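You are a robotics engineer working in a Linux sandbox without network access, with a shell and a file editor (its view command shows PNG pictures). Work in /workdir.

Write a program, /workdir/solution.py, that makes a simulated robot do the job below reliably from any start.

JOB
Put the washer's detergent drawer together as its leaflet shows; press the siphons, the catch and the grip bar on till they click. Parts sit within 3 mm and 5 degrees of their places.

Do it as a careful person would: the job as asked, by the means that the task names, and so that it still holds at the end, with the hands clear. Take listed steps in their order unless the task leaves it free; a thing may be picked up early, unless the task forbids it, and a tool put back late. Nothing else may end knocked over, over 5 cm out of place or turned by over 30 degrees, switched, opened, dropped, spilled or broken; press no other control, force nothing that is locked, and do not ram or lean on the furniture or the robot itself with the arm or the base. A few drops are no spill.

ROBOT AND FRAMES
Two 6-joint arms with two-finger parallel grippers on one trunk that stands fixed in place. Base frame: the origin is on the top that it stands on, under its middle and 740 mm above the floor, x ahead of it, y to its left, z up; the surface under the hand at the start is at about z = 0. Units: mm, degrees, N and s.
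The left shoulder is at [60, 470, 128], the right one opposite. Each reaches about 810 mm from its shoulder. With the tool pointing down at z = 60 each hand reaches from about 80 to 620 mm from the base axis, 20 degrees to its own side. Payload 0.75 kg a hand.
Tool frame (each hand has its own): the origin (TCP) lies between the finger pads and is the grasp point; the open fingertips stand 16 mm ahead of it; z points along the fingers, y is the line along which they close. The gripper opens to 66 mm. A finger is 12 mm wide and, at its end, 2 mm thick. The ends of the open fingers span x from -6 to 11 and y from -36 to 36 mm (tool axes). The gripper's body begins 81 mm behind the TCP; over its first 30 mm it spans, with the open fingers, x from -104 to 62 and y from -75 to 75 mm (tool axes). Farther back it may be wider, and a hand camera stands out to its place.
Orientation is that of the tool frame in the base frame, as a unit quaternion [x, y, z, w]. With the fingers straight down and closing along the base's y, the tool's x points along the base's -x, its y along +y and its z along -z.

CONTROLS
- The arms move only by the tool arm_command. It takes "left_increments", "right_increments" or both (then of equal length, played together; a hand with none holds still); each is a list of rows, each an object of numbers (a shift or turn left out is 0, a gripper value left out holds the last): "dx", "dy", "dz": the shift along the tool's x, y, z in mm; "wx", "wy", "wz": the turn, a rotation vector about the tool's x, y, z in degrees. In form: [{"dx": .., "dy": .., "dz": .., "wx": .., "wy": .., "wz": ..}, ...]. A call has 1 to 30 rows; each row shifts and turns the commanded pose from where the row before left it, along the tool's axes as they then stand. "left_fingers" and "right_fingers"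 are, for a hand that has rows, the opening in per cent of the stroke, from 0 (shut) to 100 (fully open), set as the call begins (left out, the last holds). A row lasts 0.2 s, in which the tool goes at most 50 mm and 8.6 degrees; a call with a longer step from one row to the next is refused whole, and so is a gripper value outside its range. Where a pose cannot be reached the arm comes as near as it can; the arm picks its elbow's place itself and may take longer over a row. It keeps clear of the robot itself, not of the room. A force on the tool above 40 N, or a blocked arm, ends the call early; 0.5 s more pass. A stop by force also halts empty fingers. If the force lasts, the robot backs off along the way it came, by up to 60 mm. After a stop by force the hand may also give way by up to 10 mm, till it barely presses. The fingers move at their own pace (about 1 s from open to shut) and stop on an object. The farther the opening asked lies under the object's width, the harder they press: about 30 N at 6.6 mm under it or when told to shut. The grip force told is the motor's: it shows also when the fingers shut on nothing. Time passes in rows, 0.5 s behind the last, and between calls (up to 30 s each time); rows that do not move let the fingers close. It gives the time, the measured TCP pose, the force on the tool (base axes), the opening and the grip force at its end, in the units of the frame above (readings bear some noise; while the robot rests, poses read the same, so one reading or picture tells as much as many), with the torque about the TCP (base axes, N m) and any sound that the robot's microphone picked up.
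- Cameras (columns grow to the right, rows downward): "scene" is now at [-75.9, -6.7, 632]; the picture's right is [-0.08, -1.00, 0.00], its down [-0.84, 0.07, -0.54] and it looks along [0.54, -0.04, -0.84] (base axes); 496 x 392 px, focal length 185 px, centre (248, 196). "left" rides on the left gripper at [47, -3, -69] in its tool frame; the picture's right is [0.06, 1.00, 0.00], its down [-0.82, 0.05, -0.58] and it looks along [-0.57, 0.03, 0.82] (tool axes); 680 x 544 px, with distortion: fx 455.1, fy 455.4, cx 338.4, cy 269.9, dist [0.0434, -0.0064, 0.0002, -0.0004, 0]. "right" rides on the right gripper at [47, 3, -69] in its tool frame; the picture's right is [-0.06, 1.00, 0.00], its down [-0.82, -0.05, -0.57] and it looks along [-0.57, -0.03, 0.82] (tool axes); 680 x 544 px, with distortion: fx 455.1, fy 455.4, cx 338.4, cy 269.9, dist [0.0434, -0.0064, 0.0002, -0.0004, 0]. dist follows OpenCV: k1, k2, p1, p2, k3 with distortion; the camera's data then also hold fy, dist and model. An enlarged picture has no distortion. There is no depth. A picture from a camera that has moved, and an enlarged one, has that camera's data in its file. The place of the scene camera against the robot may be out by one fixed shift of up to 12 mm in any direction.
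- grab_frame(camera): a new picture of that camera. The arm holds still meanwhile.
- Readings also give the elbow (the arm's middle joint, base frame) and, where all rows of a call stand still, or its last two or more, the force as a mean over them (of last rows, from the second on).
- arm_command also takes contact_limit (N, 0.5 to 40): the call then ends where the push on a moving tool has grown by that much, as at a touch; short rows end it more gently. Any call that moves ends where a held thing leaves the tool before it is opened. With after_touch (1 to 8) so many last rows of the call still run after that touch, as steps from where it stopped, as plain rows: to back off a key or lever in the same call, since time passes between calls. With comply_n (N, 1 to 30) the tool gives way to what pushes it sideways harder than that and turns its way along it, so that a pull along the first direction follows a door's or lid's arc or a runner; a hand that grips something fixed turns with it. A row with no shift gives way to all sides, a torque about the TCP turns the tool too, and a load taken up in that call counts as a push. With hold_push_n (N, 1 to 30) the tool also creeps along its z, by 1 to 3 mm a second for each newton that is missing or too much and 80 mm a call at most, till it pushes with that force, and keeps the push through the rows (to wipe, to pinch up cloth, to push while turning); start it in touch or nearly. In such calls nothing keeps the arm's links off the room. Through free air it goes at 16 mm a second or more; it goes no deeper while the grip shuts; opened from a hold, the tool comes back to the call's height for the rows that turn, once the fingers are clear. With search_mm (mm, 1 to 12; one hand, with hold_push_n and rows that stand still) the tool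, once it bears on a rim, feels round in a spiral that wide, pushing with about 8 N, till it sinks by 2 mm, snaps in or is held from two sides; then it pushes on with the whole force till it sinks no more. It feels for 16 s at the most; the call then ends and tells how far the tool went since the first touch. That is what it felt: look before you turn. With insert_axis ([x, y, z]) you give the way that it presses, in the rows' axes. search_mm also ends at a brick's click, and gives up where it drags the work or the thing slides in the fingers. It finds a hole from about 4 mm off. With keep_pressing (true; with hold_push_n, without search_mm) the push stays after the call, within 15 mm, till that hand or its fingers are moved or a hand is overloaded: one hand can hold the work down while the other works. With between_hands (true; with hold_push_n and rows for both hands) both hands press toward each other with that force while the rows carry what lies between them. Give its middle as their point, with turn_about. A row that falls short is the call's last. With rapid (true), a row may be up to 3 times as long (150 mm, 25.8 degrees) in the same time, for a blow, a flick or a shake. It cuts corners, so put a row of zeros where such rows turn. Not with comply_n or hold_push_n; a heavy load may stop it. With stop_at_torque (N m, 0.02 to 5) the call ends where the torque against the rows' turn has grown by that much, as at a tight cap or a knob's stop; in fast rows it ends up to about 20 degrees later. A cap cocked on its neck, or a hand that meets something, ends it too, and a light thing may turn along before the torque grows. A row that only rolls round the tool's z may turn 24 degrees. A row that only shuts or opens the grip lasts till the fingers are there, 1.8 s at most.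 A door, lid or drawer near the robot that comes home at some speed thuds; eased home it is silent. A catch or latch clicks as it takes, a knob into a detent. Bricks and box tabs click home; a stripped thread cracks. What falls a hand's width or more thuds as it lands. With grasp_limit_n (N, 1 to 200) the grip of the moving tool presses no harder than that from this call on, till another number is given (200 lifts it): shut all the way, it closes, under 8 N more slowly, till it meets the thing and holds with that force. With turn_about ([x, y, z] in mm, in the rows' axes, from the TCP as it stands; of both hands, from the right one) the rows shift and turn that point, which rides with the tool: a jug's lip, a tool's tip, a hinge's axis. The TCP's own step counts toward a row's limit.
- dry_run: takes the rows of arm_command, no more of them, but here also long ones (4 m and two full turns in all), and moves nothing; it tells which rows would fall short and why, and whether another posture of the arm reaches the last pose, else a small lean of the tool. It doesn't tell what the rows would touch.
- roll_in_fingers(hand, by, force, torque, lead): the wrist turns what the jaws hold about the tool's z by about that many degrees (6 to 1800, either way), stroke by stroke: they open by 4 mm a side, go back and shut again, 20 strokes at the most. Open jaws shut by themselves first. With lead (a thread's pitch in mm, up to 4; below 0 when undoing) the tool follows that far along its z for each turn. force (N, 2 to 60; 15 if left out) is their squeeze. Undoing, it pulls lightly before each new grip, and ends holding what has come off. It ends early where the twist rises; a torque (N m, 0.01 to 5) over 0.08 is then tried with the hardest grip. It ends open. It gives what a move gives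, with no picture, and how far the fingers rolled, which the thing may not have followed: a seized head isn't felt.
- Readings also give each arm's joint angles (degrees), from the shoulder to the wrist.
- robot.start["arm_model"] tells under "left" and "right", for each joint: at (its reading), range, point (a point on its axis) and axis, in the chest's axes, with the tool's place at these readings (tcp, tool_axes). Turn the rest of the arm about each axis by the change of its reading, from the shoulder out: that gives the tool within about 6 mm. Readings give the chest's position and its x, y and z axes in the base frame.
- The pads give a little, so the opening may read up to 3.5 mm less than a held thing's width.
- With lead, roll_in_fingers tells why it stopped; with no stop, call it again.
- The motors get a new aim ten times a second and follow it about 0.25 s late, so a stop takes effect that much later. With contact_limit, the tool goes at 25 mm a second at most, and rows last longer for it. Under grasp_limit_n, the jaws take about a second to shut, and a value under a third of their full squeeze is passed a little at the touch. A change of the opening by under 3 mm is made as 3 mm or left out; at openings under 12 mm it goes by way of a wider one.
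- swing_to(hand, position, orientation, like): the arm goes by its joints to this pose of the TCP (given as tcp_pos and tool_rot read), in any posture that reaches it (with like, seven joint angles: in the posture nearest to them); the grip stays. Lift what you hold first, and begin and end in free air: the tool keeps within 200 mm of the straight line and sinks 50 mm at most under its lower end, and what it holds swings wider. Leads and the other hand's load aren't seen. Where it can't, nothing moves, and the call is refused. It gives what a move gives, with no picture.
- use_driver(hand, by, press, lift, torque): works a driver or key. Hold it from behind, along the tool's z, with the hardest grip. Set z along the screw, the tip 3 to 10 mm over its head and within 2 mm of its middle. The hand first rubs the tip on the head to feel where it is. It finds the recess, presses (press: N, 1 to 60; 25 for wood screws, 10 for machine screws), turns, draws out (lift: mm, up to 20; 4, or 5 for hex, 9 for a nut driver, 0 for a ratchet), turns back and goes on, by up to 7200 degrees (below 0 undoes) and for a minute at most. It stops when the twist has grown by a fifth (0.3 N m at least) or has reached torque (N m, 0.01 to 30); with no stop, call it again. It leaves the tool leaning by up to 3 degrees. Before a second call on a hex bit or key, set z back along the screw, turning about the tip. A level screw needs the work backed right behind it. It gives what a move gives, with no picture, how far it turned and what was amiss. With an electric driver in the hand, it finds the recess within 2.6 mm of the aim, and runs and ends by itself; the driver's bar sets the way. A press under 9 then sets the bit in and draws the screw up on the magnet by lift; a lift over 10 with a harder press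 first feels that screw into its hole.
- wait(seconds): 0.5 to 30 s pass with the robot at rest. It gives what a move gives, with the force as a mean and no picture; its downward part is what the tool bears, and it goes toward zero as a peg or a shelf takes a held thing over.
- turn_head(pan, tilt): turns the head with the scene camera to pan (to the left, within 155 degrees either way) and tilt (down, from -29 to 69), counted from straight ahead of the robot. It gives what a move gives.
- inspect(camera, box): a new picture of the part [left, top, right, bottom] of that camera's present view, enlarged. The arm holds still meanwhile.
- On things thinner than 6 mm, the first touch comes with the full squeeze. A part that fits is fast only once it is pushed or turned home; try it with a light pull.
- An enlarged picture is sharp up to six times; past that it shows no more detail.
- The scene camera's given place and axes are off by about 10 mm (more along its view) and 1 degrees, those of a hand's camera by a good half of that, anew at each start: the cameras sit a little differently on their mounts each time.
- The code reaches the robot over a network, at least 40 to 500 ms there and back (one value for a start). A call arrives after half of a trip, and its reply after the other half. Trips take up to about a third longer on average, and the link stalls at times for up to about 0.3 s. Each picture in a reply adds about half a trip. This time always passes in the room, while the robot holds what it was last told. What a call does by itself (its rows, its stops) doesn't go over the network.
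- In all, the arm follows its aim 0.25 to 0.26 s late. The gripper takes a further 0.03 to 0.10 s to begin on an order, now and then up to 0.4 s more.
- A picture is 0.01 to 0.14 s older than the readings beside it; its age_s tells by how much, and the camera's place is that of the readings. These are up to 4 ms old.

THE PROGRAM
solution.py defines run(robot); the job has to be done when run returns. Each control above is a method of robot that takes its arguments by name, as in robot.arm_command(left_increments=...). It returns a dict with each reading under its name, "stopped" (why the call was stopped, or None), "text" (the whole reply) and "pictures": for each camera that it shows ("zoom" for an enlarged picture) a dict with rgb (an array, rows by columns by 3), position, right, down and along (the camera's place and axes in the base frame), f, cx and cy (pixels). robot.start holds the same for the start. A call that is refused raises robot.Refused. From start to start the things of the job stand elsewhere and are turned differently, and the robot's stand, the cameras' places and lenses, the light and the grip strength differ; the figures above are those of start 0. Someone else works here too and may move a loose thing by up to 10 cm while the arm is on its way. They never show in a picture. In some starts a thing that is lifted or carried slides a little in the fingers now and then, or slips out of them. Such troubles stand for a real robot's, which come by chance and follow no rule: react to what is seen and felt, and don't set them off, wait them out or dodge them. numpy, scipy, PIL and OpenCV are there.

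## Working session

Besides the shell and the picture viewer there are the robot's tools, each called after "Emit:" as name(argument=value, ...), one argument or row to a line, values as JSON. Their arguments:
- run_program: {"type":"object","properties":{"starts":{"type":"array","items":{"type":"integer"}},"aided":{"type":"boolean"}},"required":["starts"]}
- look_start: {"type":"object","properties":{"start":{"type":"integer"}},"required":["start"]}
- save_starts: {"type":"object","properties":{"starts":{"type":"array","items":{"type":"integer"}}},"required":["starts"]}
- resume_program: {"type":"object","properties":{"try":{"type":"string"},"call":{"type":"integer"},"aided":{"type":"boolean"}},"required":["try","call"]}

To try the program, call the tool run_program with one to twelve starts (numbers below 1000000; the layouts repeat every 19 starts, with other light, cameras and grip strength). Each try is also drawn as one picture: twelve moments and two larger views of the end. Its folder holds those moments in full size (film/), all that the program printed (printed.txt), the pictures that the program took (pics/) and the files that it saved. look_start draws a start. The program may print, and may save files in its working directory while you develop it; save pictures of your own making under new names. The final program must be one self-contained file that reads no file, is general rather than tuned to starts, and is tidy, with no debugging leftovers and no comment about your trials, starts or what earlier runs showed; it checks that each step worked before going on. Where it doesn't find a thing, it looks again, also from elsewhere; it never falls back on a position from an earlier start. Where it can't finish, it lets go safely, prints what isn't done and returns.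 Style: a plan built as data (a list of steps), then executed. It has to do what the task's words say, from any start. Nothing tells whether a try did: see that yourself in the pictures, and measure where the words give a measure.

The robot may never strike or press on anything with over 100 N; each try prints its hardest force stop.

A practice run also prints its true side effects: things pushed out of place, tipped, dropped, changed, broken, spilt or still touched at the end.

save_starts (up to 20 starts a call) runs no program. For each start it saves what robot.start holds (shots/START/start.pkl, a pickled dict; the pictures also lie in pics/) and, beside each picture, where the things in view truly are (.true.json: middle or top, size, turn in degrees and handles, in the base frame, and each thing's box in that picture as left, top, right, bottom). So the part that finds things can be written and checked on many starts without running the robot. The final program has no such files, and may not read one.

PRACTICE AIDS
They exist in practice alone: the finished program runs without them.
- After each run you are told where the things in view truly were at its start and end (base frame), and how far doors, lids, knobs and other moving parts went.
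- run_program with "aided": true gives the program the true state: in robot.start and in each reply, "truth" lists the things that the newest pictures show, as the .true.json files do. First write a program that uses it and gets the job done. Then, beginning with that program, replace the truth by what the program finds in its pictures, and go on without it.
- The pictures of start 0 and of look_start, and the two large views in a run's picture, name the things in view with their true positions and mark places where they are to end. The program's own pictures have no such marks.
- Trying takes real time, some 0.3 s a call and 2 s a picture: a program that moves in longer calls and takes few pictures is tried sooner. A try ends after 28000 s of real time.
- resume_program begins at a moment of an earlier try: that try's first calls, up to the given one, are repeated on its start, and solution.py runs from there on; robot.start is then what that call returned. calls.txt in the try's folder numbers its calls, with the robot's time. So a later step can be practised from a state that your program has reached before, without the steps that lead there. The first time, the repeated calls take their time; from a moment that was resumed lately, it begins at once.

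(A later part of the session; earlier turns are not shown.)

```bash
cd /workdir && cat dev/c_vision.py dev/d_arm.py
```

```text
# ---------------------------------------------------------------- pictures and model fitting

# Hue (degrees), its half range and the least saturation of each colour, after white balance.
HUES = {"blue": (212, 25, 0.30), "green": (107, 32, 0.31), "orange": (19, 12, 0.50),
        "brown": (15, 11, 0.17), "yellow": (51, 9, 0.56)}
# The brightness from which on a pale colour counts, and how bluish it may look.
GREYS = {"white": (70, 90, 0.02), "grey": (25, 45, 0.1)}
DIRECTIONS = 8
WORK_AREA = ((-330, 300), (-580, 580))


def ramp(value, low, high):
    return np.clip((value - low) / (high - low), 0, 1)


@dataclass(eq=False)
class Thing:
    """Something on the table; its pose is in the world frame, and None while it is not found."""
    name: str
    shape: Shape
    colour: str = None
    pose: np.ndarray = None

    @property
    def middle(self):
        return apply(self.pose, self.shape.middle)


class View:
    """One undistorted picture, with the pose of its camera in the world frame."""

    def __init__(self, picture, pose, screens, balance):
        self.rgb = np.ascontiguousarray(picture["rgb"])
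        self.f = float(picture["f"])
        self.centre = np.array([picture["cx"], picture["cy"]]) - 0.5
        self.size = np.array(self.rgb.shape[1::-1])
        self.pose = self.told = pose
        self.screens = screens
        self.balance = np.float32(balance)
        self.score = 1.0
        self.cache = {}

    @cached_property
    def smooth(self):
        return cv2.GaussianBlur(self.rgb.astype(np.float32), (0, 0), 1.0) * self.balance

    @property
    def middle(self):
        return self.pose[:3, 3]

    def forget(self):
        """Frees the memory of all that was worked out from the picture."""
        self.cache = {}
        for name in ("smooth", "contrast", "off_table"):
            self.__dict__.pop(name, None)

    def project(self, points):
        local = apply(inv(self.pose), points)
        depth = np.maximum(local[..., 2], 1.0)
        return self.centre + self.f * local[..., :2] / depth[..., None], depth

    def inside(self, pixels, border=4):
        return ((pixels > border) & (pixels < self.size - 1 - border)).all(-1)

    def ground(self, pixel, height):
        """Where the ray through a pixel meets a level plane."""
        ray = self.pose[:3, :3] @ np.r_[(np.asarray(pixel) - self.centre) / self.f, 1]
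        return self.middle + ray * (height - self.middle[2]) / min(ray[2], -1e-3)

    def tint(self, colour):
        """How much each pixel looks like that colour, from 0 to 1."""
        if colour not in self.cache:
            hue, saturation, value = cv2.split(cv2.cvtColor(self.smooth, cv2.COLOR_RGB2HSV))
            if colour in HUES:
                middle, spread_, least = HUES[colour]
                away = np.abs((hue - middle + 180) % 360 - 180)
                like = ramp(away, spread_ + 3, spread_ - 3) * ramp(saturation, least - 0.06, least + 0.06)
                like *= ramp(value, 6, 14)
            else:
                dark, light, bluish = GREYS[colour]
                woody = (0.12 * ramp(value, 170, 120) + 0.2 * ramp(value, 100, 35)) * ramp(hue, 100, 70)
                glow = woody + bluish * ramp(np.abs(hue - 208), 40, 20)
                like = ramp(saturation - glow, 0.18, 0.11) * ramp(value, dark, light)
            self.cache[colour] = like.astype(np.float32)
        return self.cache[colour]

    @cached_property
    def contrast(self):
        """How sharply the brightness changes at each pixel, from 0 to 1."""
        level = np.log(self.smooth.mean(2) + 20)
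        across, down = (cv2.Sobel(level, cv2.CV_32F, *order, scale=1 / 8) for order in ((1, 0), (0, 1)))
        return ramp(np.hypot(across, down), 0.025, 0.07)

    @cached_property
    def off_table(self):
        """The pixels that show something beyond the work area."""
        mask = np.ones(self.size[::-1], np.uint8)
        grid = np.stack(np.meshgrid(*(np.linspace(*span, 40) for span in WORK_AREA), [0, 60]), -1).reshape(-1, 3)
        pixels, depth = self.project(grid)
        hull = cv2.convexHull(pixels[depth > 40].astype(np.int32))
        return cv2.fillConvexPoly(mask, hull, 0)

    def ridges(self, shrink):
        """Edge strength for each direction, in a picture shrunk by a whole factor."""
        if shrink not in self.cache:
            small = cv2.resize(self.smooth, None, fx=1 / shrink, fy=1 / shrink, interpolation=cv2.INTER_AREA)
            across, down = (cv2.Sobel(small, cv2.CV_32F, *order, scale=1 / 8) for order in ((1, 0), (0, 1)))
            xx, yy, xy = (across * across).mean(2), (down * down).mean(2), (across * down).mean(2)
            power = xx + yy
            strength = power / (power + 16) * np.sqrt(power / cv2.dilate(power + 1e-3, np.ones((3, 3))))
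            twice = np.arctan2(2 * xy, xx - yy)
            maps = []
            for angle in np.arange(DIRECTIONS) * 2 * np.pi / DIRECTIONS:
                layer = (strength * np.maximum(np.cos(twice - angle), 0) ** 2).astype(np.float32)
                maps.append(cv2.GaussianBlur(layer, (0, 0), 0.7) - 0.5 * cv2.blur(layer, (11, 11)))
            self.cache[shrink] = np.array(maps)
        return self.cache[shrink]

    def hidden(self, points, things):
        """Which world points lie behind the robot or one of these things."""
        hidden = np.zeros(len(points), bool)
        local = apply(inv(self.pose), points)
        for screen in self.screens:
            hidden |= screen.hides(local)
        for thing in things:
            back = inv(thing.pose)
            eye, open_ = apply(back, self.middle), np.flatnonzero(~hidden)
            own = apply(back, points[open_])
            near = thing.shape.bounds.hides(own, eye, 1.0)
            hidden[open_[near]] = thing.shape.hides(own[near], eye, 0.6)
        return hidden

    def samples(self, thing, others, step=6.0, most=900):
        """Rows of point, tangent and outward normal, in the thing's frame, along its visible edges."""
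        eye = apply(inv(thing.pose), self.middle)
        points, rounding, tangents, outward = thing.shape.edges(eye)
        pixels, depth = self.project(apply(thing.pose, points))
        keep = np.flatnonzero(self.inside(pixels) & (depth > 20))
        if len(keep):
            stride = max(step * np.median(depth[keep]) / self.f / thing.shape.spacing, len(keep) / most, 1)
            keep = keep[np.arange(0, len(keep) - 0.5, stride).astype(int)]
            keep = keep[~thing.shape.hides(points[keep], eye)]
            keep = keep[~self.hidden(apply(thing.pose, points[keep]), [o for o in others if o is not thing])]
        return np.stack([points + rounding, tangents, outward], 1)[keep]

    def normals(self, pose, samples):
        """Pixels of edge samples, the normals there (outward on an outline) and how well they show."""
        points = apply(pose, samples[:, 0])
        pixels, depth = self.project(points)
        along, out = (self.project(points + 0.1 * samples[:, i] @ pose[:3, :3].T)[0] - pixels for i in (1, 2))
        normals = unit(along)[:, ::-1] * [1, -1]
        normals[(normals * out).sum(1) < 0] *= -1
        return pixels, normals, ramp(np.linalg.norm(along, axis=1) * depth / (0.1 * self.f), 0.2, 0.4)

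    def match(self, thing, samples, reach):
        """For each sample: its normal, how far off the likeliest edge lies along it, and its strength."""
        pixels, normals, shown = self.normals(thing.pose, samples)
        steps = np.arange(-int(reach) - 3, int(reach) + 4)
        line = (pixels[:, None] + steps[:, None] * normals[:, None]).astype(np.float32)
        sideways = (2.5 * normals[:, None, ::-1] * [1, -1]).astype(np.float32)
        profile = sum(cv2.remap(self.smooth, line + side * sideways, None, cv2.INTER_LINEAR,
                                borderMode=cv2.BORDER_REPLICATE) for side in (-1, 0, 1)) / 3
        slope = np.sqrt(((profile[:, 3:-1] - profile[:, 1:-3]) ** 2).mean(2)) / 2
        before, middle, after = slope[:, :-2], slope[:, 1:-1], slope[:, 2:]
        strength = middle ** 2 / (middle ** 2 + 2.5 ** 2) * ((middle >= before) & (middle > after))
        rim = np.abs(samples[:, 2]).sum(1) > 0
        if thing.colour:
            tint = cv2.remap(self.tint(thing.colour), line, None, cv2.INTER_LINEAR)
            inner, outer = np.maximum(tint[:, :-6], tint[:, 1:-5]), tint[:, 6:]
            own = np.where(rim[:, None], inner, np.minimum(inner, outer))
            strength = strength * (0.1 + 0.9 * own)
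        offsets = steps[3:-3]
        best = (strength * np.exp(-0.5 * (offsets / (0.6 * reach)) ** 2)).argmax(1)
        index = np.arange(len(best)), best
        curve = np.minimum(before[index] - 2 * middle[index] + after[index], -1e-6)
        offset = offsets[best] + np.clip(0.5 * (before[index] - after[index]) / curve, -0.5, 0.5)
        return normals, offset, strength[index] * shown, np.where(rim, 1.0, 0.5) * shown

    def gradient(self, points, normals):
        """How many pixels along its normal each point moves for a millimetre along the world's axes."""
        local = apply(inv(self.pose), points)
        rows = np.c_[normals, -(normals * local[:, :2]).sum(1) / local[:, 2]] * self.f / local[:, 2:]
        return rows @ self.pose[:3, :3].T, float(np.median(self.f / local[:, 2]))

    def silhouette(self, shape, pose, scale=1.0, corner=(0, 0), size=None):
        size = self.size if size is None else size
        mask = np.zeros((int(size[1]), int(size[0])), np.uint8)
        pixels = ((self.project(apply(pose, shape.corners))[0] - corner + 0.5) * scale - 0.5).clip(-4000, 4000)
        for hull in np.split((pixels * 8).round().astype(np.int32), shape.splits):
            cv2.fillConvexPoly(mask, cv2.convexHull(hull), 1, shift=3)
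        return mask

    def robot_mask(self):
        if "robot" not in self.cache:
            grid = np.stack(np.meshgrid(*(np.arange(2, side, 4) for side in self.size)), -1)
            rays = np.c_[(grid.reshape(-1, 2) - self.centre) / self.f, np.ones(grid.size // 2)]
            mask = np.any([screen.hides(rays * 900) for screen in self.screens], 0).reshape(grid.shape[:2])
            mask = cv2.dilate(mask.astype(np.uint8), np.ones((3, 3)))
            self.cache["robot"] = cv2.resize(mask, tuple(self.size.tolist()), interpolation=cv2.INTER_NEAREST)
        return self.cache["robot"]


def doubt(shift, turn):
    """The covariance of a pose that is known to so many mm and degrees."""
    return np.diag(np.r_[np.broadcast_to(shift, 3), np.broadcast_to(turn, 3)].astype(float) ** 2)


@dataclass
class Fit:
    """The share of each (view, thing)'s edges that the picture bears out, and what doubt is left."""
    support: dict
    counts: dict
    covariance: dict

    def score(self, *members):
        pairs = [pair for pair in self.support if all(member in pair for member in members)]
        return sum(self.support[p] * self.counts[p] for p in pairs) / (sum(self.counts[p] for p in pairs) + 8)


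def fit(pairs, priors, others, reaches=(8, 6, 4, 3, 2.5)):
    """Moves the views and things in `priors` (each with its expected pose and covariance) till the
    edges of the (view, thing) pairs lie on those in the pictures. `others` may hide them."""
    slots = {item: slice(6 * i, 6 * i + 6) for i, item in enumerate(priors)}
    weights = {item: np.linalg.inv(covariance) for item, (_, covariance) in priors.items()}
    samples, result = {}, Fit({}, {}, {})
    for round_, reach in enumerate(reaches):
        blocks = []
        for view, thing in pairs:
            if round_ % 3 == 0:
                samples[view, thing] = view.samples(thing, others, 6 if round_ else 8)
            found = samples[view, thing]
            if len(found) < 4:
                continue
            normals, offset, strength, worth = view.match(thing, found, reach)
            points = apply(thing.pose, found[:, 0])
            gradient, scale = view.gradient(points, normals)
            rows = np.zeros((len(found), 6 * len(priors)))
            for item, sign in ((thing, 1), (view, -1)):
                if item in slots:
                    rows[:, slots[item]] = sign * np.c_[gradient, np.radians(np.cross(points - item.middle, gradient))]
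            noise = float(np.hypot(0.5, 0.12 * scale))
            blocks.append((rows, offset, strength * worth * min(1, 60 / len(found) + 0.1) / noise ** 2, noise))
            hits = np.minimum(1.3 * strength, 1) * np.exp(-0.5 * (offset / (1.6 * noise + 0.4)) ** 2)
            result.support[view, thing] = float(hits @ worth / (worth.sum() + 1e-6))
            result.counts[view, thing] = len(found)
        step = np.zeros(6 * len(priors))
        for tighten in (2.5, 3.5, 4.5):
            matrix, vector = np.zeros((len(step), len(step))), np.zeros(len(step))
            for item, slot in slots.items():
                matrix[slot, slot] = weights[item]
                vector[slot] = weights[item] @ twist_between(item.pose, priors[item][0], item.middle)
            for rows, offset, weight, noise in blocks:
                width = max(reach / tighten, 1.3 * noise)
                weight = weight * min(1, (2 * noise / width) ** 2) / (1 + ((offset - rows @ step) / width) ** 2) ** 1.5
                matrix += rows.T @ (rows * weight[:, None])
                vector += rows.T @ (weight * offset)
            step = np.linalg.solve(matrix, vector)
        for item, slot in slots.items():
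            item.pose = nudged(item.pose, step[slot], item.middle)
    covariance = np.linalg.inv(matrix)
    result.covariance = {item: covariance[slot, slot] for item, slot in slots.items()}
    return result


def sweep(view, things, others, motions, reach, keep=3):
    """Tries rigid motions of the things, each with all shifts across the picture up to `reach` pixels.
    Returns the best few as (motion, shift in pixels)."""
    shrink = 2 if reach < 50 else 3 if reach < 110 else 4
    half = int(reach / shrink) + 1
    maps = np.pad(view.ridges(shrink), ((0, 0), (half, half), (half, half)))
    windows = np.lib.stride_tricks.sliding_window_view(maps, (2 * half + 1,) * 2, (1, 2))
    found = [view.samples(thing, others, 8, 500) for thing in things]
    world = np.concatenate([np.stack([apply(t.pose, s[:, 0]), s[:, 1] @ t.pose[:3, :3].T, 0 * s[:, 2]], 1)
                            for t, s in zip(things, found)])
    world = world[::1 + len(world) // 350]
    if len(world) < 8:
        return []
    offsets = np.arange(-half, half + 1)
    nearness = 1 - 0.12 * (offsets[:, None] ** 2 + offsets ** 2) / half ** 2
    peaks = []
    for motion in motions:
        pixels, normals, shown = view.normals(motion, world)
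        use = view.inside(pixels) & (shown > 0.5)
        cells = ((pixels[use] + 0.5) / shrink).astype(int)
        bins = (np.arctan2(normals[use, 1], normals[use, 0]) / np.pi * DIRECTIONS).round().astype(int) % DIRECTIONS
        share = 1 / np.sqrt(np.bincount(bins, minlength=DIRECTIONS)[bins] + 5.0)
        score = np.tensordot((share / (share.sum() + 1)).astype(np.float32),
                             windows[bins, cells[:, 1], cells[:, 0]], 1) * nearness
        for _ in range(2):
            row, column = np.unravel_index(score.argmax(), score.shape)
            peaks.append((score[row, column], motion, shrink * np.array([column - half, row - half], float)))
            score[max(row - 2, 0):row + 3, max(column - 2, 0):column + 3] = -1
    peaks.sort(key=lambda peak: -peak[0])
    chosen, seen = [], []
    for _, motion, shift in peaks:
        pixels = view.project(apply(motion, world[::8, 0]))[0] + shift
        if all(np.abs(pixels - other).mean() > 1.2 * shrink for other in seen):
            seen.append(pixels)
            chosen.append((motion, shift))
        if len(chosen) == keep:
            break
    return chosen


def pan(view, point, shift):
    """The turn about the camera that moves a point's image by so many pixels."""
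    pixel = view.project(point)[0]
    start, end = (unit(view.pose[:3, :3] @ np.r_[(p - view.centre) / view.f, 1]) for p in (pixel, pixel + shift))
    return nudged(np.eye(4), np.r_[0, 0, 0, np.degrees(np.cross(start, end))], view.middle)


def place_camera(view, landmarks, others, covariance, offsets=((0, 0, 0),)):
    """Finds a camera's pose from the landmarks in its picture, given the doubt about it. Returns the fit."""
    expected = view.pose
    shift, turn = (float(np.sqrt(np.linalg.eigvalsh(part)[-1])) for part in (covariance[:3, :3], covariance[3:, 3:]))
    aim = view.ground(view.size / 2, 30)
    axis = unit(aim - view.middle)
    steps = int(turn / 0.6)
    motions = [nudged(frame(offset), np.r_[0, 0, 0, axis * roll], aim)
               for roll in np.linspace(-2 * turn, 2 * turn, 2 * steps + 1) * (steps > 0) for offset in offsets]
    reach = min(170, 2 * view.f * (np.radians(turn) + shift / norm(aim - view.middle)) + 6)
    starts = [inv(pan(view, aim, pixels) @ motion) @ expected
              for motion, pixels in sweep(view, landmarks, others, motions, reach, 2 + int(turn) + len(offsets) // 3)]
    results = []
    for view.pose in starts or [expected]:
        result = fit([(view, thing) for thing in landmarks], {view: (expected, covariance)}, others,
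                     (14, 10, 8, 6, 4, 3, 2.5) if turn > 1.5 else (8, 6, 4, 3))
        results.append((result, view.pose))
    result, view.pose = max(results, key=lambda entry: entry[0].score(view))
    return result
# ---------------------------------------------------------------- the robot's build

JOINT_LOW = np.array([-70.0, -60, 7, -170, 13, -170])
JOINT_HIGH = np.array([125.0, 66, 155, 170, 121, 170])
UPPER_ARM, FOREARM, HAND, CROOK = float(np.hypot(300, 60)), 300.0, 200.0, float(np.degrees(np.arctan2(60, 300)))
SIDES = {"left": -1, "right": 1}
TIP = np.array([3.0, 0.0, 16.0])


def finger_corners(gap, side):
    """The eight corners of a finger in the tool frame: its tip first, then its root."""
    inner = gap / 2 + 0.15
    tip = [(x, y, z) for x, z in ((-1.95, 16.25), (7.95, 15.75)) for y in (inner, inner + 1.4)]
    root = [(x, y, -44) for x in (-22.1, 21.7) for y in (inner + 5.5, inner + 24.9)]
    return np.array(tip + root) * [1, side, 1]


def block(x, y, z):
    return np.array(list(itertools.product(x, y, z)), float)


def hand_pieces(gap):
    """The hand as convex pieces in the tool frame: the fingers, their roots, rail, motor, bracket, camera."""
    pieces = [finger_corners(gap, side) for side in (-1, 1)]
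    pieces += [block((-25, 25), (side * (gap / 2 + 5.5), side * (gap / 2 + 27)), (-82, -44)) for side in (-1, 1)]
    pieces += [block((-30, 30), (-75, 75), (-112, -81)), block((-32, 32), (-30, 30), (-225, -112))]
    for outline_, half in ((((-103, -90), (-118, -122), (-79, -140), (-30, -135), (-30, -112), (-62, -105)), 24),
                           (((52, -70), (63, -87), (49, -97), (30, -92), (38, -79)), 12)):
        pieces.append(np.array([(x, y, z) for x, z in outline_ for y in (-half, half)], float))
    return pieces


def shoulder(hand):
    return np.array([60.0, -470.0 * SIDES[hand], 128.0])


def links(hand, joints):
    """The tool's pose, and a point on each joint's axis and its direction."""
    side = SIDES[hand]
    base = rot_z(side * joints[0])
    forearm = base @ rot_y(joints[1] + joints[2])
    rolled = forearm @ rot_z(side * joints[3])
    tool = rolled @ rot_y(joints[4]) @ rot_z(side * joints[5])
    elbow = shoulder(hand) + UPPER_ARM * (base @ rot_y(joints[1] + CROOK))[:, 2]
    wrist = elbow + FOREARM * forearm[:, 2]
    points = np.array([shoulder(hand), shoulder(hand), elbow, wrist, wrist, wrist])
    axes = np.array([side * UP, base[:, 1], base[:, 1], side * forearm[:, 2], rolled[:, 1], side * tool[:, 2]])
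    return frame(wrist + HAND * tool[:, 2], tool), points, axes


def forward(hand, joints):
    return links(hand, joints)[0]


def jacobian(hand, joints, point=None):
    """Shift of a point on the tool (mm) and turn (degrees) for a degree of each joint."""
    pose, points, axes = links(hand, joints)
    point = pose[:3, 3] if point is None else point
    return np.r_[np.radians(np.cross(axes, point - points)).T, axes.T]


def inverse(hand, poses):
    """For a pose or an array of them: the joint angles with the elbow up, and the reach left to spare."""
    side = SIDES[hand]
    x, y, z = np.moveaxis(poses[..., :3, 3] - HAND * poses[..., :3, 2] - shoulder(hand), -1, 0)
    span = np.sqrt(x ** 2 + y ** 2 + z ** 2)
    spare, span = UPPER_ARM + FOREARM - span, np.clip(span, 20, UPPER_ARM + FOREARM - 0.01)
    heading, lean = np.arctan2(y, x), np.arctan2(np.hypot(x, y), z)
    upper = lean - np.arccos((UPPER_ARM ** 2 + span ** 2 - FOREARM ** 2) / (2 * UPPER_ARM * span))
    lower = lean + np.arccos((FOREARM ** 2 + span ** 2 - UPPER_ARM ** 2) / (2 * FOREARM * span))
    east, north, up = np.moveaxis(poses[..., :3, :3], (-2, -1), (0, 1))
    out, across = np.cos(heading) * east + np.sin(heading) * north, np.cos(heading) * north - np.sin(heading) * east
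    under, along = np.cos(lower) * out - np.sin(lower) * up, np.sin(lower) * out + np.cos(lower) * up
    joints = [side * heading, upper, lower - upper, side * np.arctan2(across[2], under[2]),
              np.arccos(np.clip(along[2], -1, 1)), side * np.arctan2(along[1], -along[0])]
    return np.degrees(np.stack(joints, -1)) + [0, -CROOK, CROOK, 0, 0, 0], spare


def tool_pose(reply, hand):
    return frame(reply[hand + "_tcp_pos"], Rotation.from_quat(reply[hand + "_tool_rot"]).as_matrix())


def camera_pose(picture):
    left, _, right = np.linalg.svd(np.stack([picture["right"], picture["down"], picture["along"]], 1))
    return frame(picture["position"], left @ right)



def finger_outline(gap):
    """The edges of both fingers that stand out in the hand's own camera."""
    fingers = [finger_corners(gap, side) for side in SIGNS]
    edges = [line(corners[a], corners[b]) for corners in fingers for a, b in ((0, 4), (0, 2), (3, 7))]
    return Shape([box(1, 1, (-300, -299))], marks=edges)


def find_mount(pictures, told, gap):
    """The camera's true pose in the tool frame, from the fingers in pictures with different backgrounds."""
    stack = np.array([picture["rgb"] for picture in pictures], np.float32)
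    fingers = Thing("fingers", finger_outline(gap), pose=np.eye(4))
    mean = stack.mean(0) * 110 / stack.mean()
    clear = 150 * ramp(stack.max(0).max(2, keepdims=True) / stack.mean(), 0.6, 0.8) * np.ones(3)
    pose, score = told, 0.0
    for rgb, reaches in ((clear, (60, 50, 40, 30, 20, 14, 10)), (mean, (8, 6, 4, 3))):
        view = View(dict(pictures[0], rgb=rgb), pose, [], np.ones(3))
        score = fit([(view, fingers)], {view: (told, doubt(5, 0.5))}, [], reaches).score(view)
        pose = view.pose
    return pose, score
```

```bash
cd /workdir && cat dev/e_arm.py dev/f_parts.py
```

```text
# ---------------------------------------------------------------- moving an arm

STROKE = 66.0
ROW_KEYS = ("dx", "dy", "dz", "wx", "wy", "wz")
DEAD_BAND = np.array([0.11, 0.85, 0.32, 0.08, 0.14, 0.08])
SAG = np.array([0.0, -1.15, -0.35, 0.0, 0.0, 0.0])
STICKINESS = np.array([0.3, 7.0, 1.2, 0.3, 0.3, 0.1])
STIFFNESS = np.array([1.4, 4.6, 4.3, 0.9, 1.6, 0.35])  # N m a degree
PUSHES = (9, 16, 22, 27, 31, 35, 39)
# How far an arm may differ from its readings: the joints' zeros, the stand's place, the hand's seat.
BUILD_DOUBT = np.r_[1.5, 1.5, 1, 3, 2, 3, 20, 20, 4, 0.7, 0.7, 3, 1.5, 1.5, 1.5, 0.6, 0.6, 0.6]
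ARM_SCATTER = doubt(0.9, 0.16)


class Setback(Exception):
    """Something didn't go as planned; the step is taken up afresh."""


@cache
def hand_cloud(gap):
    """Points over the hand in the tool frame, dense at the fingertips, and the radius each stands for."""
    weights = np.array([(a, b, 40 - a - b) for a in range(41) for b in range(41 - a)]) / 40
    points = np.concatenate([(weights @ piece[ConvexHull(piece).simplices]).reshape(-1, 3)
                             for piece in hand_pieces(gap)])
    size = np.select([points[:, 2] > 0, points[:, 2] > -44], [2.0, 4.5], 14.0)
    keep = np.unique(np.c_[np.floor(points / size[:, None]), size], axis=0, return_index=True)[1]
    return points[keep], 0.6 * (size[keep] - 1.5)


class Arm:
    """One arm. It learns from its camera how its true pose differs from its readings."""

    def __init__(self, robot, hand):
        self.robot, self.hand, self.mate = robot, hand, None
        self.lens = robot.start["pictures"][hand]
        self.told_mount = inv(tool_pose(robot.start, hand)) @ camera_pose(self.lens)
        self.mount, self.stand, self.balance = self.told_mount, np.eye(4), np.ones(3)
        self.errors, self.covariance, self.fixes = np.zeros(18), np.diag(BUILD_DOUBT ** 2), []
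        self.load = self.grip = self.held_gap = None
        self.clicked = False
        self.read(robot.start)
        self.aim, self.lag = self.joints, SAG
        self.home = inverse(hand, frame([260, -420 * SIDES[hand], 260], rot_y(180)))[0]

    def read(self, reply):
        self.joints = np.delete(np.array(reply[self.hand + "_joint angles"], float), 2)
        self.joints = self.joints_at(tool_pose(reply, self.hand))
        self.gap, self.force = float(reply[self.hand + "_finger_gap"]), reply[self.hand + "_wrist_force"]
        self.clicked |= any(word in str(reply.get("heard")) for word in ("snap", "click"))
        if self.load:
            self.load.pose = self.tool() @ self.grip

    def joints_at(self, told):
        """The joint angles, near the present ones, at which the tool reads this pose."""
        joints = self.joints
        for _ in range(2):
            rates = jacobian(self.hand, joints)
            miss = twist_between(forward(self.hand, joints), told)
            joints = joints + np.linalg.solve(rates.T @ rates + 1e-3 * np.eye(6), rates.T @ miss)
        return joints

    def build(self, errors):
        """The stand's pose in the world, the joints' zeros and the tool's pose on the wrist."""
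        return nudged(self.stand, errors[6:12]), errors[:6], frame(errors[12:15], rot(errors[15:]))

    def tool(self, joints=None, errors=None):
        stand, zeros, seat = self.build(self.errors if errors is None else errors)
        return stand @ forward(self.hand, (self.joints if joints is None else joints) + zeros) @ seat

    def reach(self, poses, spare):
        """The joint angles for an array of tool poses, and which of these the arm can take with ease."""
        stand, zeros, seat = self.build(self.errors)
        joints, left = inverse(self.hand, inv(stand) @ poses @ inv(seat))
        joints = joints - zeros
        return joints, ((joints > JOINT_LOW) & (joints < JOINT_HIGH)).all(-1) & (left >= spare)

    def solve(self, pose, spare=15):
        joints, able = self.reach(pose, spare)
        return joints if able else None

    def cloud(self, joints, gap):
        """World points over the hand and the links, and the radius each stands for."""
        stand, zeros, _ = self.build(self.errors)
        points, radii = hand_cloud(round(gap))
        root, elbow, wrist = links(self.hand, joints + zeros)[1][1:4]
        bones = np.r_[np.linspace(0.4 * root + 0.6 * elbow, elbow, 6), np.linspace(elbow, wrist, 14)]
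        return np.r_[apply(self.tool(joints), points), apply(stand, bones)], np.r_[radii, [48] * len(bones)]

    def hulls(self, joints):
        """The hand, the upper arm and the forearm as convex pieces in the world."""
        stand, zeros, _ = self.build(self.errors)
        bones = apply(stand, links(self.hand, joints + zeros)[1][1:4])
        cube = block(*[(-32, 32)] * 3)
        return [apply(self.tool(joints), piece) for piece in hand_pieces(self.gap)] + [
            np.r_[start + cube, end + cube] for start, end in zip(bones, bones[1:])]

    def sensitivity(self, joints):
        """How the camera's pose changes with each of the errors."""
        camera = self.tool(joints) @ self.mount
        return np.stack([twist_between(camera, self.tool(joints, self.errors + step) @ self.mount) / 0.1
                         for step in 0.1 * np.eye(18)], 1)

    def camera_doubt(self, joints):
        rates = self.sensitivity(joints)
        return rates @ self.covariance @ rates.T + ARM_SCATTER

    def learn(self, joints, camera, covariance):
        """Takes in that the camera was seen to stand there, and refits the errors to all such fixes."""
        self.fixes.append((joints, camera, np.linalg.inv(covariance + ARM_SCATTER), self.sensitivity(joints)))
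        for _ in range(3):
            matrix = np.diag(BUILD_DOUBT ** -2)
            vector = -matrix @ self.errors
            for joints, camera, weight, rates in self.fixes:
                miss = twist_between(self.tool(joints) @ self.mount, camera)
                weight = weight / (1 + miss @ weight @ miss / 30) if len(self.fixes) > 2 else weight
                matrix = matrix + rates.T @ weight @ rates
                vector = vector + rates.T @ weight @ miss
            self.errors = self.errors + np.linalg.solve(matrix, vector)
        self.covariance = np.linalg.inv(matrix)

    def send(self, aims, **options):
        """Commands these joint angles, one to a row. Returns why the arm didn't get there, or None."""
        rows = []
        while len(rows) < len(aims):
            step = inv(forward(self.hand, ([self.aim] + aims)[len(rows)])) @ forward(self.hand, aims[len(rows)])
            if norm(step[:3, 3]) > 48 or norm(rotvec(step)) > 8.3:
                aims.insert(len(rows), (([self.aim] + aims)[len(rows)] + aims[len(rows)]) / 2)
            else:
                rows.append(dict(zip(ROW_KEYS, map(float, [*step[:3, 3], *rotvec(step)]))))
        for first in range(0, len(rows), 30):
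            reply = self.robot.arm_command(**{self.hand + "_increments": rows[first:first + 30]}, **options)
            for arm in (self, self.mate):
                arm.read(reply)
            self.aim = aims[first:first + 30][-1]
            if reply["stopped"] or "out of reach" in reply["text"] or np.abs(self.aim - self.joints).max() > 12:
                self.resume()
                return reply["stopped"] or "short of its aim"
        return None

    def play(self, aims):
        trouble = self.send(aims + aims[-1:] * min(2, -len(aims) % 30))
        if self.load and self.gap < 0.4 * self.held_gap:
            part, self.load = self.load, None
            raise Setback(f"the {part.name} has slipped out of the fingers")
        if trouble:
            raise Setback(f"the {self.hand} arm was {trouble}")

    def follow(self, path, trust=0.45):
        """Goes along a path of joint angles, aiming far enough ahead to overcome the joints' friction."""
        aims, slack, last = [], np.zeros(6), self.joints
        for joints in path:
            slack, last = np.clip(slack + (joints - last) / 0.3, -1, 1), joints
            aims.append(joints + self.lag + DEAD_BAND * slack)
        self.play(aims)
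        self.lag = np.clip(self.lag + trust * np.clip(path[-1] - self.joints, -1.5, 1.5), SAG - 2.5, SAG + 2.5)

    def travel(self, goal):
        """Goes straight by its joints, gently at both ends."""
        start = self.joints
        poses = [forward(self.hand, joints) for joints in np.linspace(start, goal, 7)]
        steps = np.array([twist_between(*pair) for pair in zip(poses, poses[1:])])
        rows = np.maximum(np.linalg.norm(steps[:, :3], axis=1) / 30, np.linalg.norm(steps[:, 3:], axis=1) / 5.3).sum()
        rows *= 1.3 if self.load else 1.0
        stops = np.linspace(start, goal, 2 + int(rows / 26))
        for first, last in zip(stops, stops[1:]):
            self.follow([first + share * (last - first) for share in eased(rows / (len(stops) - 1) + 1)], trust=0.3)

    def line(self, goal, pace):
        """The joint angles along a straight way of the tool, about `pace` mm to a row."""
        start = self.tool()
        twist = twist_between(start, goal)
        path = [self.solve(blend(start, goal, share), 2)
                for share in eased(max(norm(twist[:3]), 4 * norm(twist[3:])) / pace)]
        if any(joints is None for joints in path):
            raise Setback(f"the way is out of the {self.hand} arm's reach")
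        return path

    def glide(self, goal, pace=10.0, trust=0.3):
        self.follow(self.line(goal, pace), trust=trust)

    def fine_step(self, points, shifts):
        """The small change of the joints that shifts these points of the tool so, sparing the sticky joints."""
        stand, zeros, _ = self.build(self.errors)
        tool = self.tool()
        rates = [jacobian(self.hand, self.joints + zeros, point) for point in apply(inv(stand) @ tool, points)]
        rows = np.concatenate([stand[:3, :3] @ rate[:3] * [[1], [1], [0.6]] for rate in rates]) / np.sqrt(len(points))
        wanted = (shifts * np.array([1, 1, 0.6]) + 0 * points).ravel() / np.sqrt(len(points))
        matrix = rows.T @ rows + 0.2 * rates[0][3:].T @ rates[0][3:] + np.diag(STICKINESS ** 2)
        return np.linalg.solve(matrix, rows.T @ wanted)

    def settle(self, goal, points, across=0.8, down=2.0, tries=4):
        """Corrects the pose in free air till these points of the tool are that near their places."""
        for _ in range(tries):
            miss = apply(goal, points) - apply(self.tool(), points)
            aside, turn = np.linalg.norm(miss[:, :2], axis=1).max(), norm(rotvec(inv(goal) @ self.tool()))
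            if aside > 3 or np.abs(miss[:, 2]).max() > 4 or turn > 1.2:
                self.glide(goal)
            elif aside > across or np.abs(miss[:, 2]).max() > down:
                self.follow([self.joints + self.fine_step(points, miss)])
            else:
                break

    def wiggle(self, aside, onward, points, sway):
        """Moves the aim by one small motion of the tool at once and by another one evenly, while these
        points of the tool sway by the given x and y, a pair to a row."""
        tool = self.tool()
        here, start, end = self.reach(np.array([tool, aside @ tool, onward @ aside @ tool]), 0)[0]
        sway = sway @ np.array([self.fine_step(points, shift) for shift in (X, Y)])
        self.play([self.aim + (start - here) * min(1, row / 3) + (end - start) * row / len(sway) + step
                   for row, step in enumerate(sway, 1)])

    def press(self, point):
        """Aims ever farther past a point of the tool, so that the soft joints press it straight down,
        till there is a click; then lets up."""
        start, last = self.aim, 0
        per_newton = -np.degrees(jacobian(self.hand, self.joints, apply(inv(self.stand), point))[2]) / 1000 / STIFFNESS
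        for push in PUSHES:
            heard = self.clicked
            if self.send([start + per_newton * force for force in np.linspace(last, push, 5)[[1, 2, 3, 4, 4, 4]]]):
                return
            note("push", n=push, force=self.force, at=self.load.middle, gap=self.gap)
            last = push
            if heard or self.clicked and push > 20 or norm(self.force) > 36:
                break
        self.play([start + per_newton * force for force in np.linspace(last, 0, 7)])

    def relax(self):
        """Takes the aim back to where the arm stands, so that it neither presses nor springs."""
        self.follow([self.joints], 0)

    def resume(self):
        """Gives the arm an absolute aim where it stands, so that further steps start from a known pose."""
        self.aim, aim = self.joints, self.joints + self.lag
        pose = forward(self.hand, aim)
        with suppress(self.robot.Refused):
            self.read(self.robot.swing_to(
                hand=self.hand, position=pose[:3, 3].tolist(), like=np.insert(aim, 2, 0).tolist(),
                orientation=Rotation.from_matrix(pose[:3, :3]).as_quat().tolist()))
            self.aim = aim

    def set_gap(self, gap, rows=6):
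        self.send([self.aim] * rows, **{self.hand + "_fingers": float(np.clip(100 * gap / STROKE, 0, 100))})


def eased(count):
    """Shares of a way, from row to row, with a gentle start and end."""
    shares = np.linspace(0, 1, int(np.ceil(max(count, 0.5))) + 1)[1:]
    return shares ** 2 * (3 - 2 * shares)


def swaying(radius, rows, turns=(3.1, 4.2)):
    """Shifts along x and y, from row to row, that sweep a small square and die down."""
    row = np.arange(1, rows + 1)[:, None]
    return radius * np.minimum(np.minimum(row / 2, (rows - row) / 3), 1) * np.sin(2 * np.pi * row * turns / 26)
# ---------------------------------------------------------------- the parts and how to find them

# A grasp with this penalty or more is too weak to fit a part by; it only serves to set the part down anew.
REGRASP_ONLY = 5.0


@dataclass(eq=False)
class Part(Thing):
    """A part to be fitted. `ups` are the directions in it that can point up while it rests, `stands` those
    with which it may be set down, `turns` the turns about its z that leave it alike, and `grasps` the
    ways to hold it: the tool's pose in it, the width held and a penalty."""
    ups: list = field(default_factory=list)
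    stands: list = field(default_factory=list)
    turns: tuple = (0, 180)
    grasps: list = field(default_factory=list)
    tried: list = field(default_factory=list)
    sightings: list = field(default_factory=list)
    score: float = 0.0
    last_seen: tuple = (0, 0, 0)
    on_body: np.ndarray = None
    clicked: bool = False

    def lose(self):
        self.pose, self.score, self.sightings = None, 0.0, []


def pinches(point, closing, width, leans, aheads=(6,), penalty=0.0, unleaned=-UP):
    """Grasps round a point that lies `ahead` of the TCP, the fingers leaning about the closing axis."""
    grasps = []
    for lean, flip, ahead in itertools.product(leans, SIGNS, aheads):
        along = rot(closing * lean) @ unleaned
        axes = np.stack([np.cross(closing * flip, along), closing * flip, along], 1)
        grasps.append((frame(point - axes @ [TIP[0], 0, ahead], axes), width, penalty + 0.25 * (ahead - aheads[0])))
    return grasps


def leaning(angle):
    return rot_y(angle) @ UP


def make_parts():
    gentle, steep = range(-40, 41, 10), range(-60, 61, 10)
    parts = [Part("long divider", long_divider_shape(), "grey", ups=[UP, X, -X], turns=(0,),
                  grasps=pinches([0, 0, 38], X, 3, gentle))]
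    for name, colour in (("liquid flap", "yellow"), ("short divider", "grey")):
        parts.append(Part(name, plate_shape(), colour, ups=[UP, Y],
                          grasps=pinches([0, 0, 52], Y, 3, steep) + pinches([0, 0, 56], X, 24, steep, (10,), 4)))
    for use, colour, length in (("softener", "blue", 80), ("bleach", "green", 60)):
        parts.append(Part(use + " cup", cup_shape(length), colour, ups=[UP, X, -UP], stands=[UP, X],
                          grasps=pinches([0, length / 2 - 1.5, 51], Y, 3, steep)))
        parts.append(Part(use + " siphon", siphon_shape(), colour, ups=[leaning(80), leaning(110), UP, -UP],
                          stands=[leaning(80)], turns=tuple(range(0, 360, 15)),
                          grasps=pinches([0, 0, 46], Y, 16, range(0, 101, 10), (10, 13))
                          + pinches([0, 0, 22], Y, 17, range(70, 181, 22), (9,), 1)))
    parts.append(Part("release catch", catch_shape(), "orange", ups=[X, Y, UP, -UP], stands=[X, Y, UP],
                      grasps=pinches([0, 0, 18.6], Y, 32, range(0, 101, 10), (8, 11, 14, 17))
                      + pinches([0, 0, 18.6], X, 18, range(0, 101, 10), (8, 11), 0.5)
                      + pinches([0, 0, 16], Y, 32, range(120, 181, 15), (10, 13), 1)
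                      + pinches([0, 0, 6], Y, 23, range(90, 181, 15), (11, 14), 1)
                      + pinches([0, 0, 12], UP, 24, range(0, 151, 30), (11, 14, 17), 1.5, X)))
    grasps, face_up = pinches([0, 0, 60], Y, 14, gentle, (10, 12)), unit(Y - 0.19 * UP)
    for side in SIGNS:
        grasps += pinches([47.25 * side, -13.7, 33], X, 9.5, (45, 60, 75, 90), (11, 13), REGRASP_ONLY)
        for way in SIGNS:
            grasps += pinches([30 * side, -1.2 * way, 72.5], X, 6, way * np.array([40, 50, 62, 75]), (13,), REGRASP_ONLY + 1)
    parts.append(Part("front panel", panel_shape(), "white", ups=[UP, -Y, face_up, Y], stands=[UP, -Y, face_up],
                      turns=(0,), grasps=grasps))
    parts.append(Part("grip bar", bar_shape(), "brown", ups=[UP], stands=[UP], grasps=[
        grasp for x in (0, -14, 14, -28, 28) for grasp in pinches([x, 0, 9.5], Y, 16, gentle, (10, 12, 14), abs(x) / 4.5)]))
    return {part.name: part for part in parts}


def ground_height(points):
    x, y = points[..., 0], points[..., 1]
    on_board = (x > BOARD_X[0]) & (x < BOARD_X[1]) & (y > BOARD_Y[0]) & (y < BOARD_Y[1])
    on_mat = (np.abs(x) < 85) & (y > -150) & (y < 175)
    return np.where(on_mat, MAT_TOP, np.where(on_board, BOARD_TOP, 0.0))


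def resting(shape, up, yaw, spot):
    """The pose of a shape that rests with that direction up and its middle over a spot, tilted if one
    end of it lies on the board's edge."""
    tip = unit(np.cross(up, UP)) if abs(up[2]) < 0.99 else X
    axes = rot_z(yaw) @ rot(tip * angle_between(up, UP))
    point = np.r_[spot[:2], 0] - axes @ shape.middle
    point[2] = ground_height(np.asarray(spot)) - (shape.corners @ axes[2]).min()
    points = apply(frame(point, axes), shape.skin(6))
    depths = ground_height(points) - points[:, 2]
    if depths.max() < 3:
        return frame(point, axes)
    inward = -np.sign(spot[1]) * Y if BOARD_X[0] < spot[0] < BOARD_X[1] else -np.sign(spot[0]) * X
    pivot = min(points[points[:, 2] < points[:, 2].min() + 1], key=lambda foot: foot @ inward)
    slope = min(0.3, (depths / np.maximum((points - pivot) @ inward, 1)).max())
    return nudged(frame(point, axes), np.r_[0, 0, 0, np.degrees(slope) * np.cross(inward, UP)], pivot)


def colour_masks(view, part, known):
    """Where the picture shows the part's colour, and where it can't tell whether the part is there."""
    blind = view.robot_mask() | view.off_table
    for thing in known:
        if thing is not part and thing.colour in ("any", *(GREYS if part.colour in GREYS else [part.colour])):
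            blind |= cv2.dilate(view.silhouette(thing.shape, thing.pose), np.ones((7, 7)))
    mask = (view.tint(part.colour) > 0.5).astype(np.uint8) & (1 - blind)
    return cv2.morphologyEx(mask, cv2.MORPH_OPEN, np.ones((3, 3))), blind


def overlap(view, part, mask, blind):
    """How well the part's silhouette agrees with the patch of its colour, from 0 to 1."""
    own = view.silhouette(part.shape, part.pose)
    whole = own.sum() + 1.0
    around = cv2.dilate(own, np.ones((2 + int(np.sqrt(whole) / 2),) * 2))
    return (own & mask).sum() / max(((own | around & mask) & (1 - blind)).sum(), 0.6 * whole)


def explained(view, part, known):
    """The share of the edges seen inside the part's silhouette that it or a rack accounts for."""
    inner = cv2.erode(view.silhouette(part.shape, part.pose) & (1 - view.robot_mask()), np.ones((7, 7)))
    drawn = np.zeros_like(inner)
    for thing in [part] + [thing for thing in known if thing.name == "board" and part.name in RACKS]:
        pixels = view.project(apply(thing.pose, view.samples(thing, known, 2, 4000)[:, 0]))[0].round().astype(int)
        drawn[np.clip(pixels[:, 1], 0, view.size[1] - 1), np.clip(pixels[:, 0], 0, view.size[0] - 1)] = 1
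    seen, slack = view.contrast * inner, 0.02 * inner.sum() + 1
    return ((seen * cv2.dilate(drawn, np.ones((5, 5)))).sum() + slack) / (seen.sum() + slack)


def guesses(view, part, mask, blind):
    """Resting poses whose silhouettes match a patch of the part's colour, the best first."""
    found, stride = [], 6 if part.shape.radius > 70 else 10
    _, _, stats, centres = cv2.connectedComponentsWithStats(mask)
    for (left, top, width, height, area), centre in zip(stats[1:], centres[1:]):
        spot = view.ground(centre, 25)
        size = view.f * part.shape.radius / norm(spot - view.middle)
        if area < 0.12 * size ** 2 or not all(low < value < high for value, (low, high) in zip(spot, WORK_AREA)):
            continue
        scale, half = 30 / size, 42
        corner = np.array([left, top]) - 1.7 * size
        cut = (int((width + 3.4 * size) * scale), int((height + 3.4 * size) * scale))
        shrink = np.c_[np.eye(2) * scale, (0.5 - corner) * scale - 0.5]
        seen, clear = (cv2.warpAffine(layer.astype(np.float32), shrink, cut) for layer in (mask, 1 - blind))
        for rank, up in enumerate(part.ups):
            for yaw in range(0, 180 if abs(up[2]) > 0.99 and len(part.turns) > 1 else 360, stride):
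                level = apply(resting(part.shape, up, yaw, spot), part.shape.middle)[2]
                pose = resting(part.shape, up, yaw, view.ground(centre, level))
                own = view.silhouette(part.shape, pose, scale, centre - half / scale, (2 * half, 2 * half))
                band = cv2.dilate(own, np.ones((11, 11))) - own
                both, shown, beside = (cv2.matchTemplate(layer, template.astype(np.float32), cv2.TM_CCORR)
                                       for layer, template in ((seen, own), (clear, own), (seen, band)))
                score = both / (np.maximum(shown, 0.7 * own.sum()) + beside + 1)
                cell = np.unravel_index(score.argmax(), score.shape)
                pixel = corner + (np.array(cell[::-1]) + half) / scale
                found.append((score[cell], rank, resting(part.shape, up, yaw, view.ground(pixel, level))))
    return sorted(found, key=lambda guess: 0.02 * guess[1] - guess[0])


def alike(part, first, second, shift, turn):
    """Whether two poses of a part differ by no more than that, its symmetry allowed for."""
    near = norm(apply(first, part.shape.middle) - apply(second, part.shape.middle)) <= shift
    return near and norm(rotvec(inv(first) @ nearest_twin(part, second, first))) <= turn


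def nearest_twin(part, pose, like):
    """Of the poses in which the part looks the same as in this one, the one nearest to another."""
    if len(part.turns) > 2:
        spin = np.cross(like[:3, 2], pose[:3, 2])
        return frame(pose[:3, 3], rot(unit(spin) * angle_between(like[:3, 2], pose[:3, 2])) @ like[:3, :3])
    twins = [pose @ frame(axes=rot_z(turn)) for turn in part.turns]
    return max(twins, key=lambda twin: np.trace(twin[:3, :3].T @ like[:3, :3]))


def refine(views, part, known, covariance, reach=5.0):
    """Fits a part to pictures from up to `reach` mm off. The last picture's camera is the one trusted."""
    priors = {part: (part.pose, covariance), **{view: (view.pose, ARM_SCATTER) for view in views[:-1]}}
    reach = np.clip(reach * views[-1].f / norm(part.middle - views[-1].middle), 6, 20)
    result = fit([(view, part) for view in views], priors, known, (reach, 0.7 * reach, 0.5 * reach, 5, 4, 3, 2.5))
    for view in views[:-1]:
        view.pose = priors[view][0]
    return result


def best_fit(views, part, known, starts, prior):
    """Fits a part to pictures from each of these poses, leaves it in the best one and returns its score."""
    results = []
    for part.pose in starts:
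        result = fit([(view, part) for view in views], {part: prior}, known, (10, 8, 6, 4, 3, 2.5))
        results.append((result.score(part), part.pose))
    score, part.pose = max(results, key=lambda entry: entry[0])
    return score


def judge(views, part, known, masks):
    """Fits a loose part to pictures, from where it is taken to be, and tells how well they bear it out.
    In the drawer, which hides much of it, only its edges count."""
    result = refine(views, part, known, doubt((8, 8, 3), (5, 5, 12)))
    edges = min(result.score(view) for view in views)
    body = next(thing for thing in known if thing.name == "drawer body")
    if body.shape.bounds.distance(apply(inv(body.pose), [part.middle]))[0] < 30:
        return edges + 0.06
    looks = max(0.4 * overlap(view, part, *masks[view]) + 0.2 * explained(view, part, known) for view in views)
    return looks + 0.4 * edges


def search(views, part, known, expected=False):
    """Looks for a loose part in the last of these pictures, and where it is expected, and checks each
    find against all of them. Returns the best score and pose."""
    masks = {view: colour_masks(view, part, known) for view in views}
    before, best, tried = part.pose, (0.0, None), []
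    for likeness, rank, pose in [(1, 0, before)] * expected + guesses(views[-1], part, *masks[views[-1]]):
        if len(tried) == 10 or likeness < max(0.45, 0.8 * best[0]):
            break
        if expected and best[0] > 0.5 and not alike(part, pose, before, 40, 180):
            continue
        if not any(alike(part, pose, other, 6, 22) for other in tried):
            tried.append(pose)
            part.pose = pose
            score = judge(views, part, known, masks) - 0.005 * rank
            best = max(best, (score, part.pose), key=lambda entry: entry[0])
    part.pose = before
    return best
```

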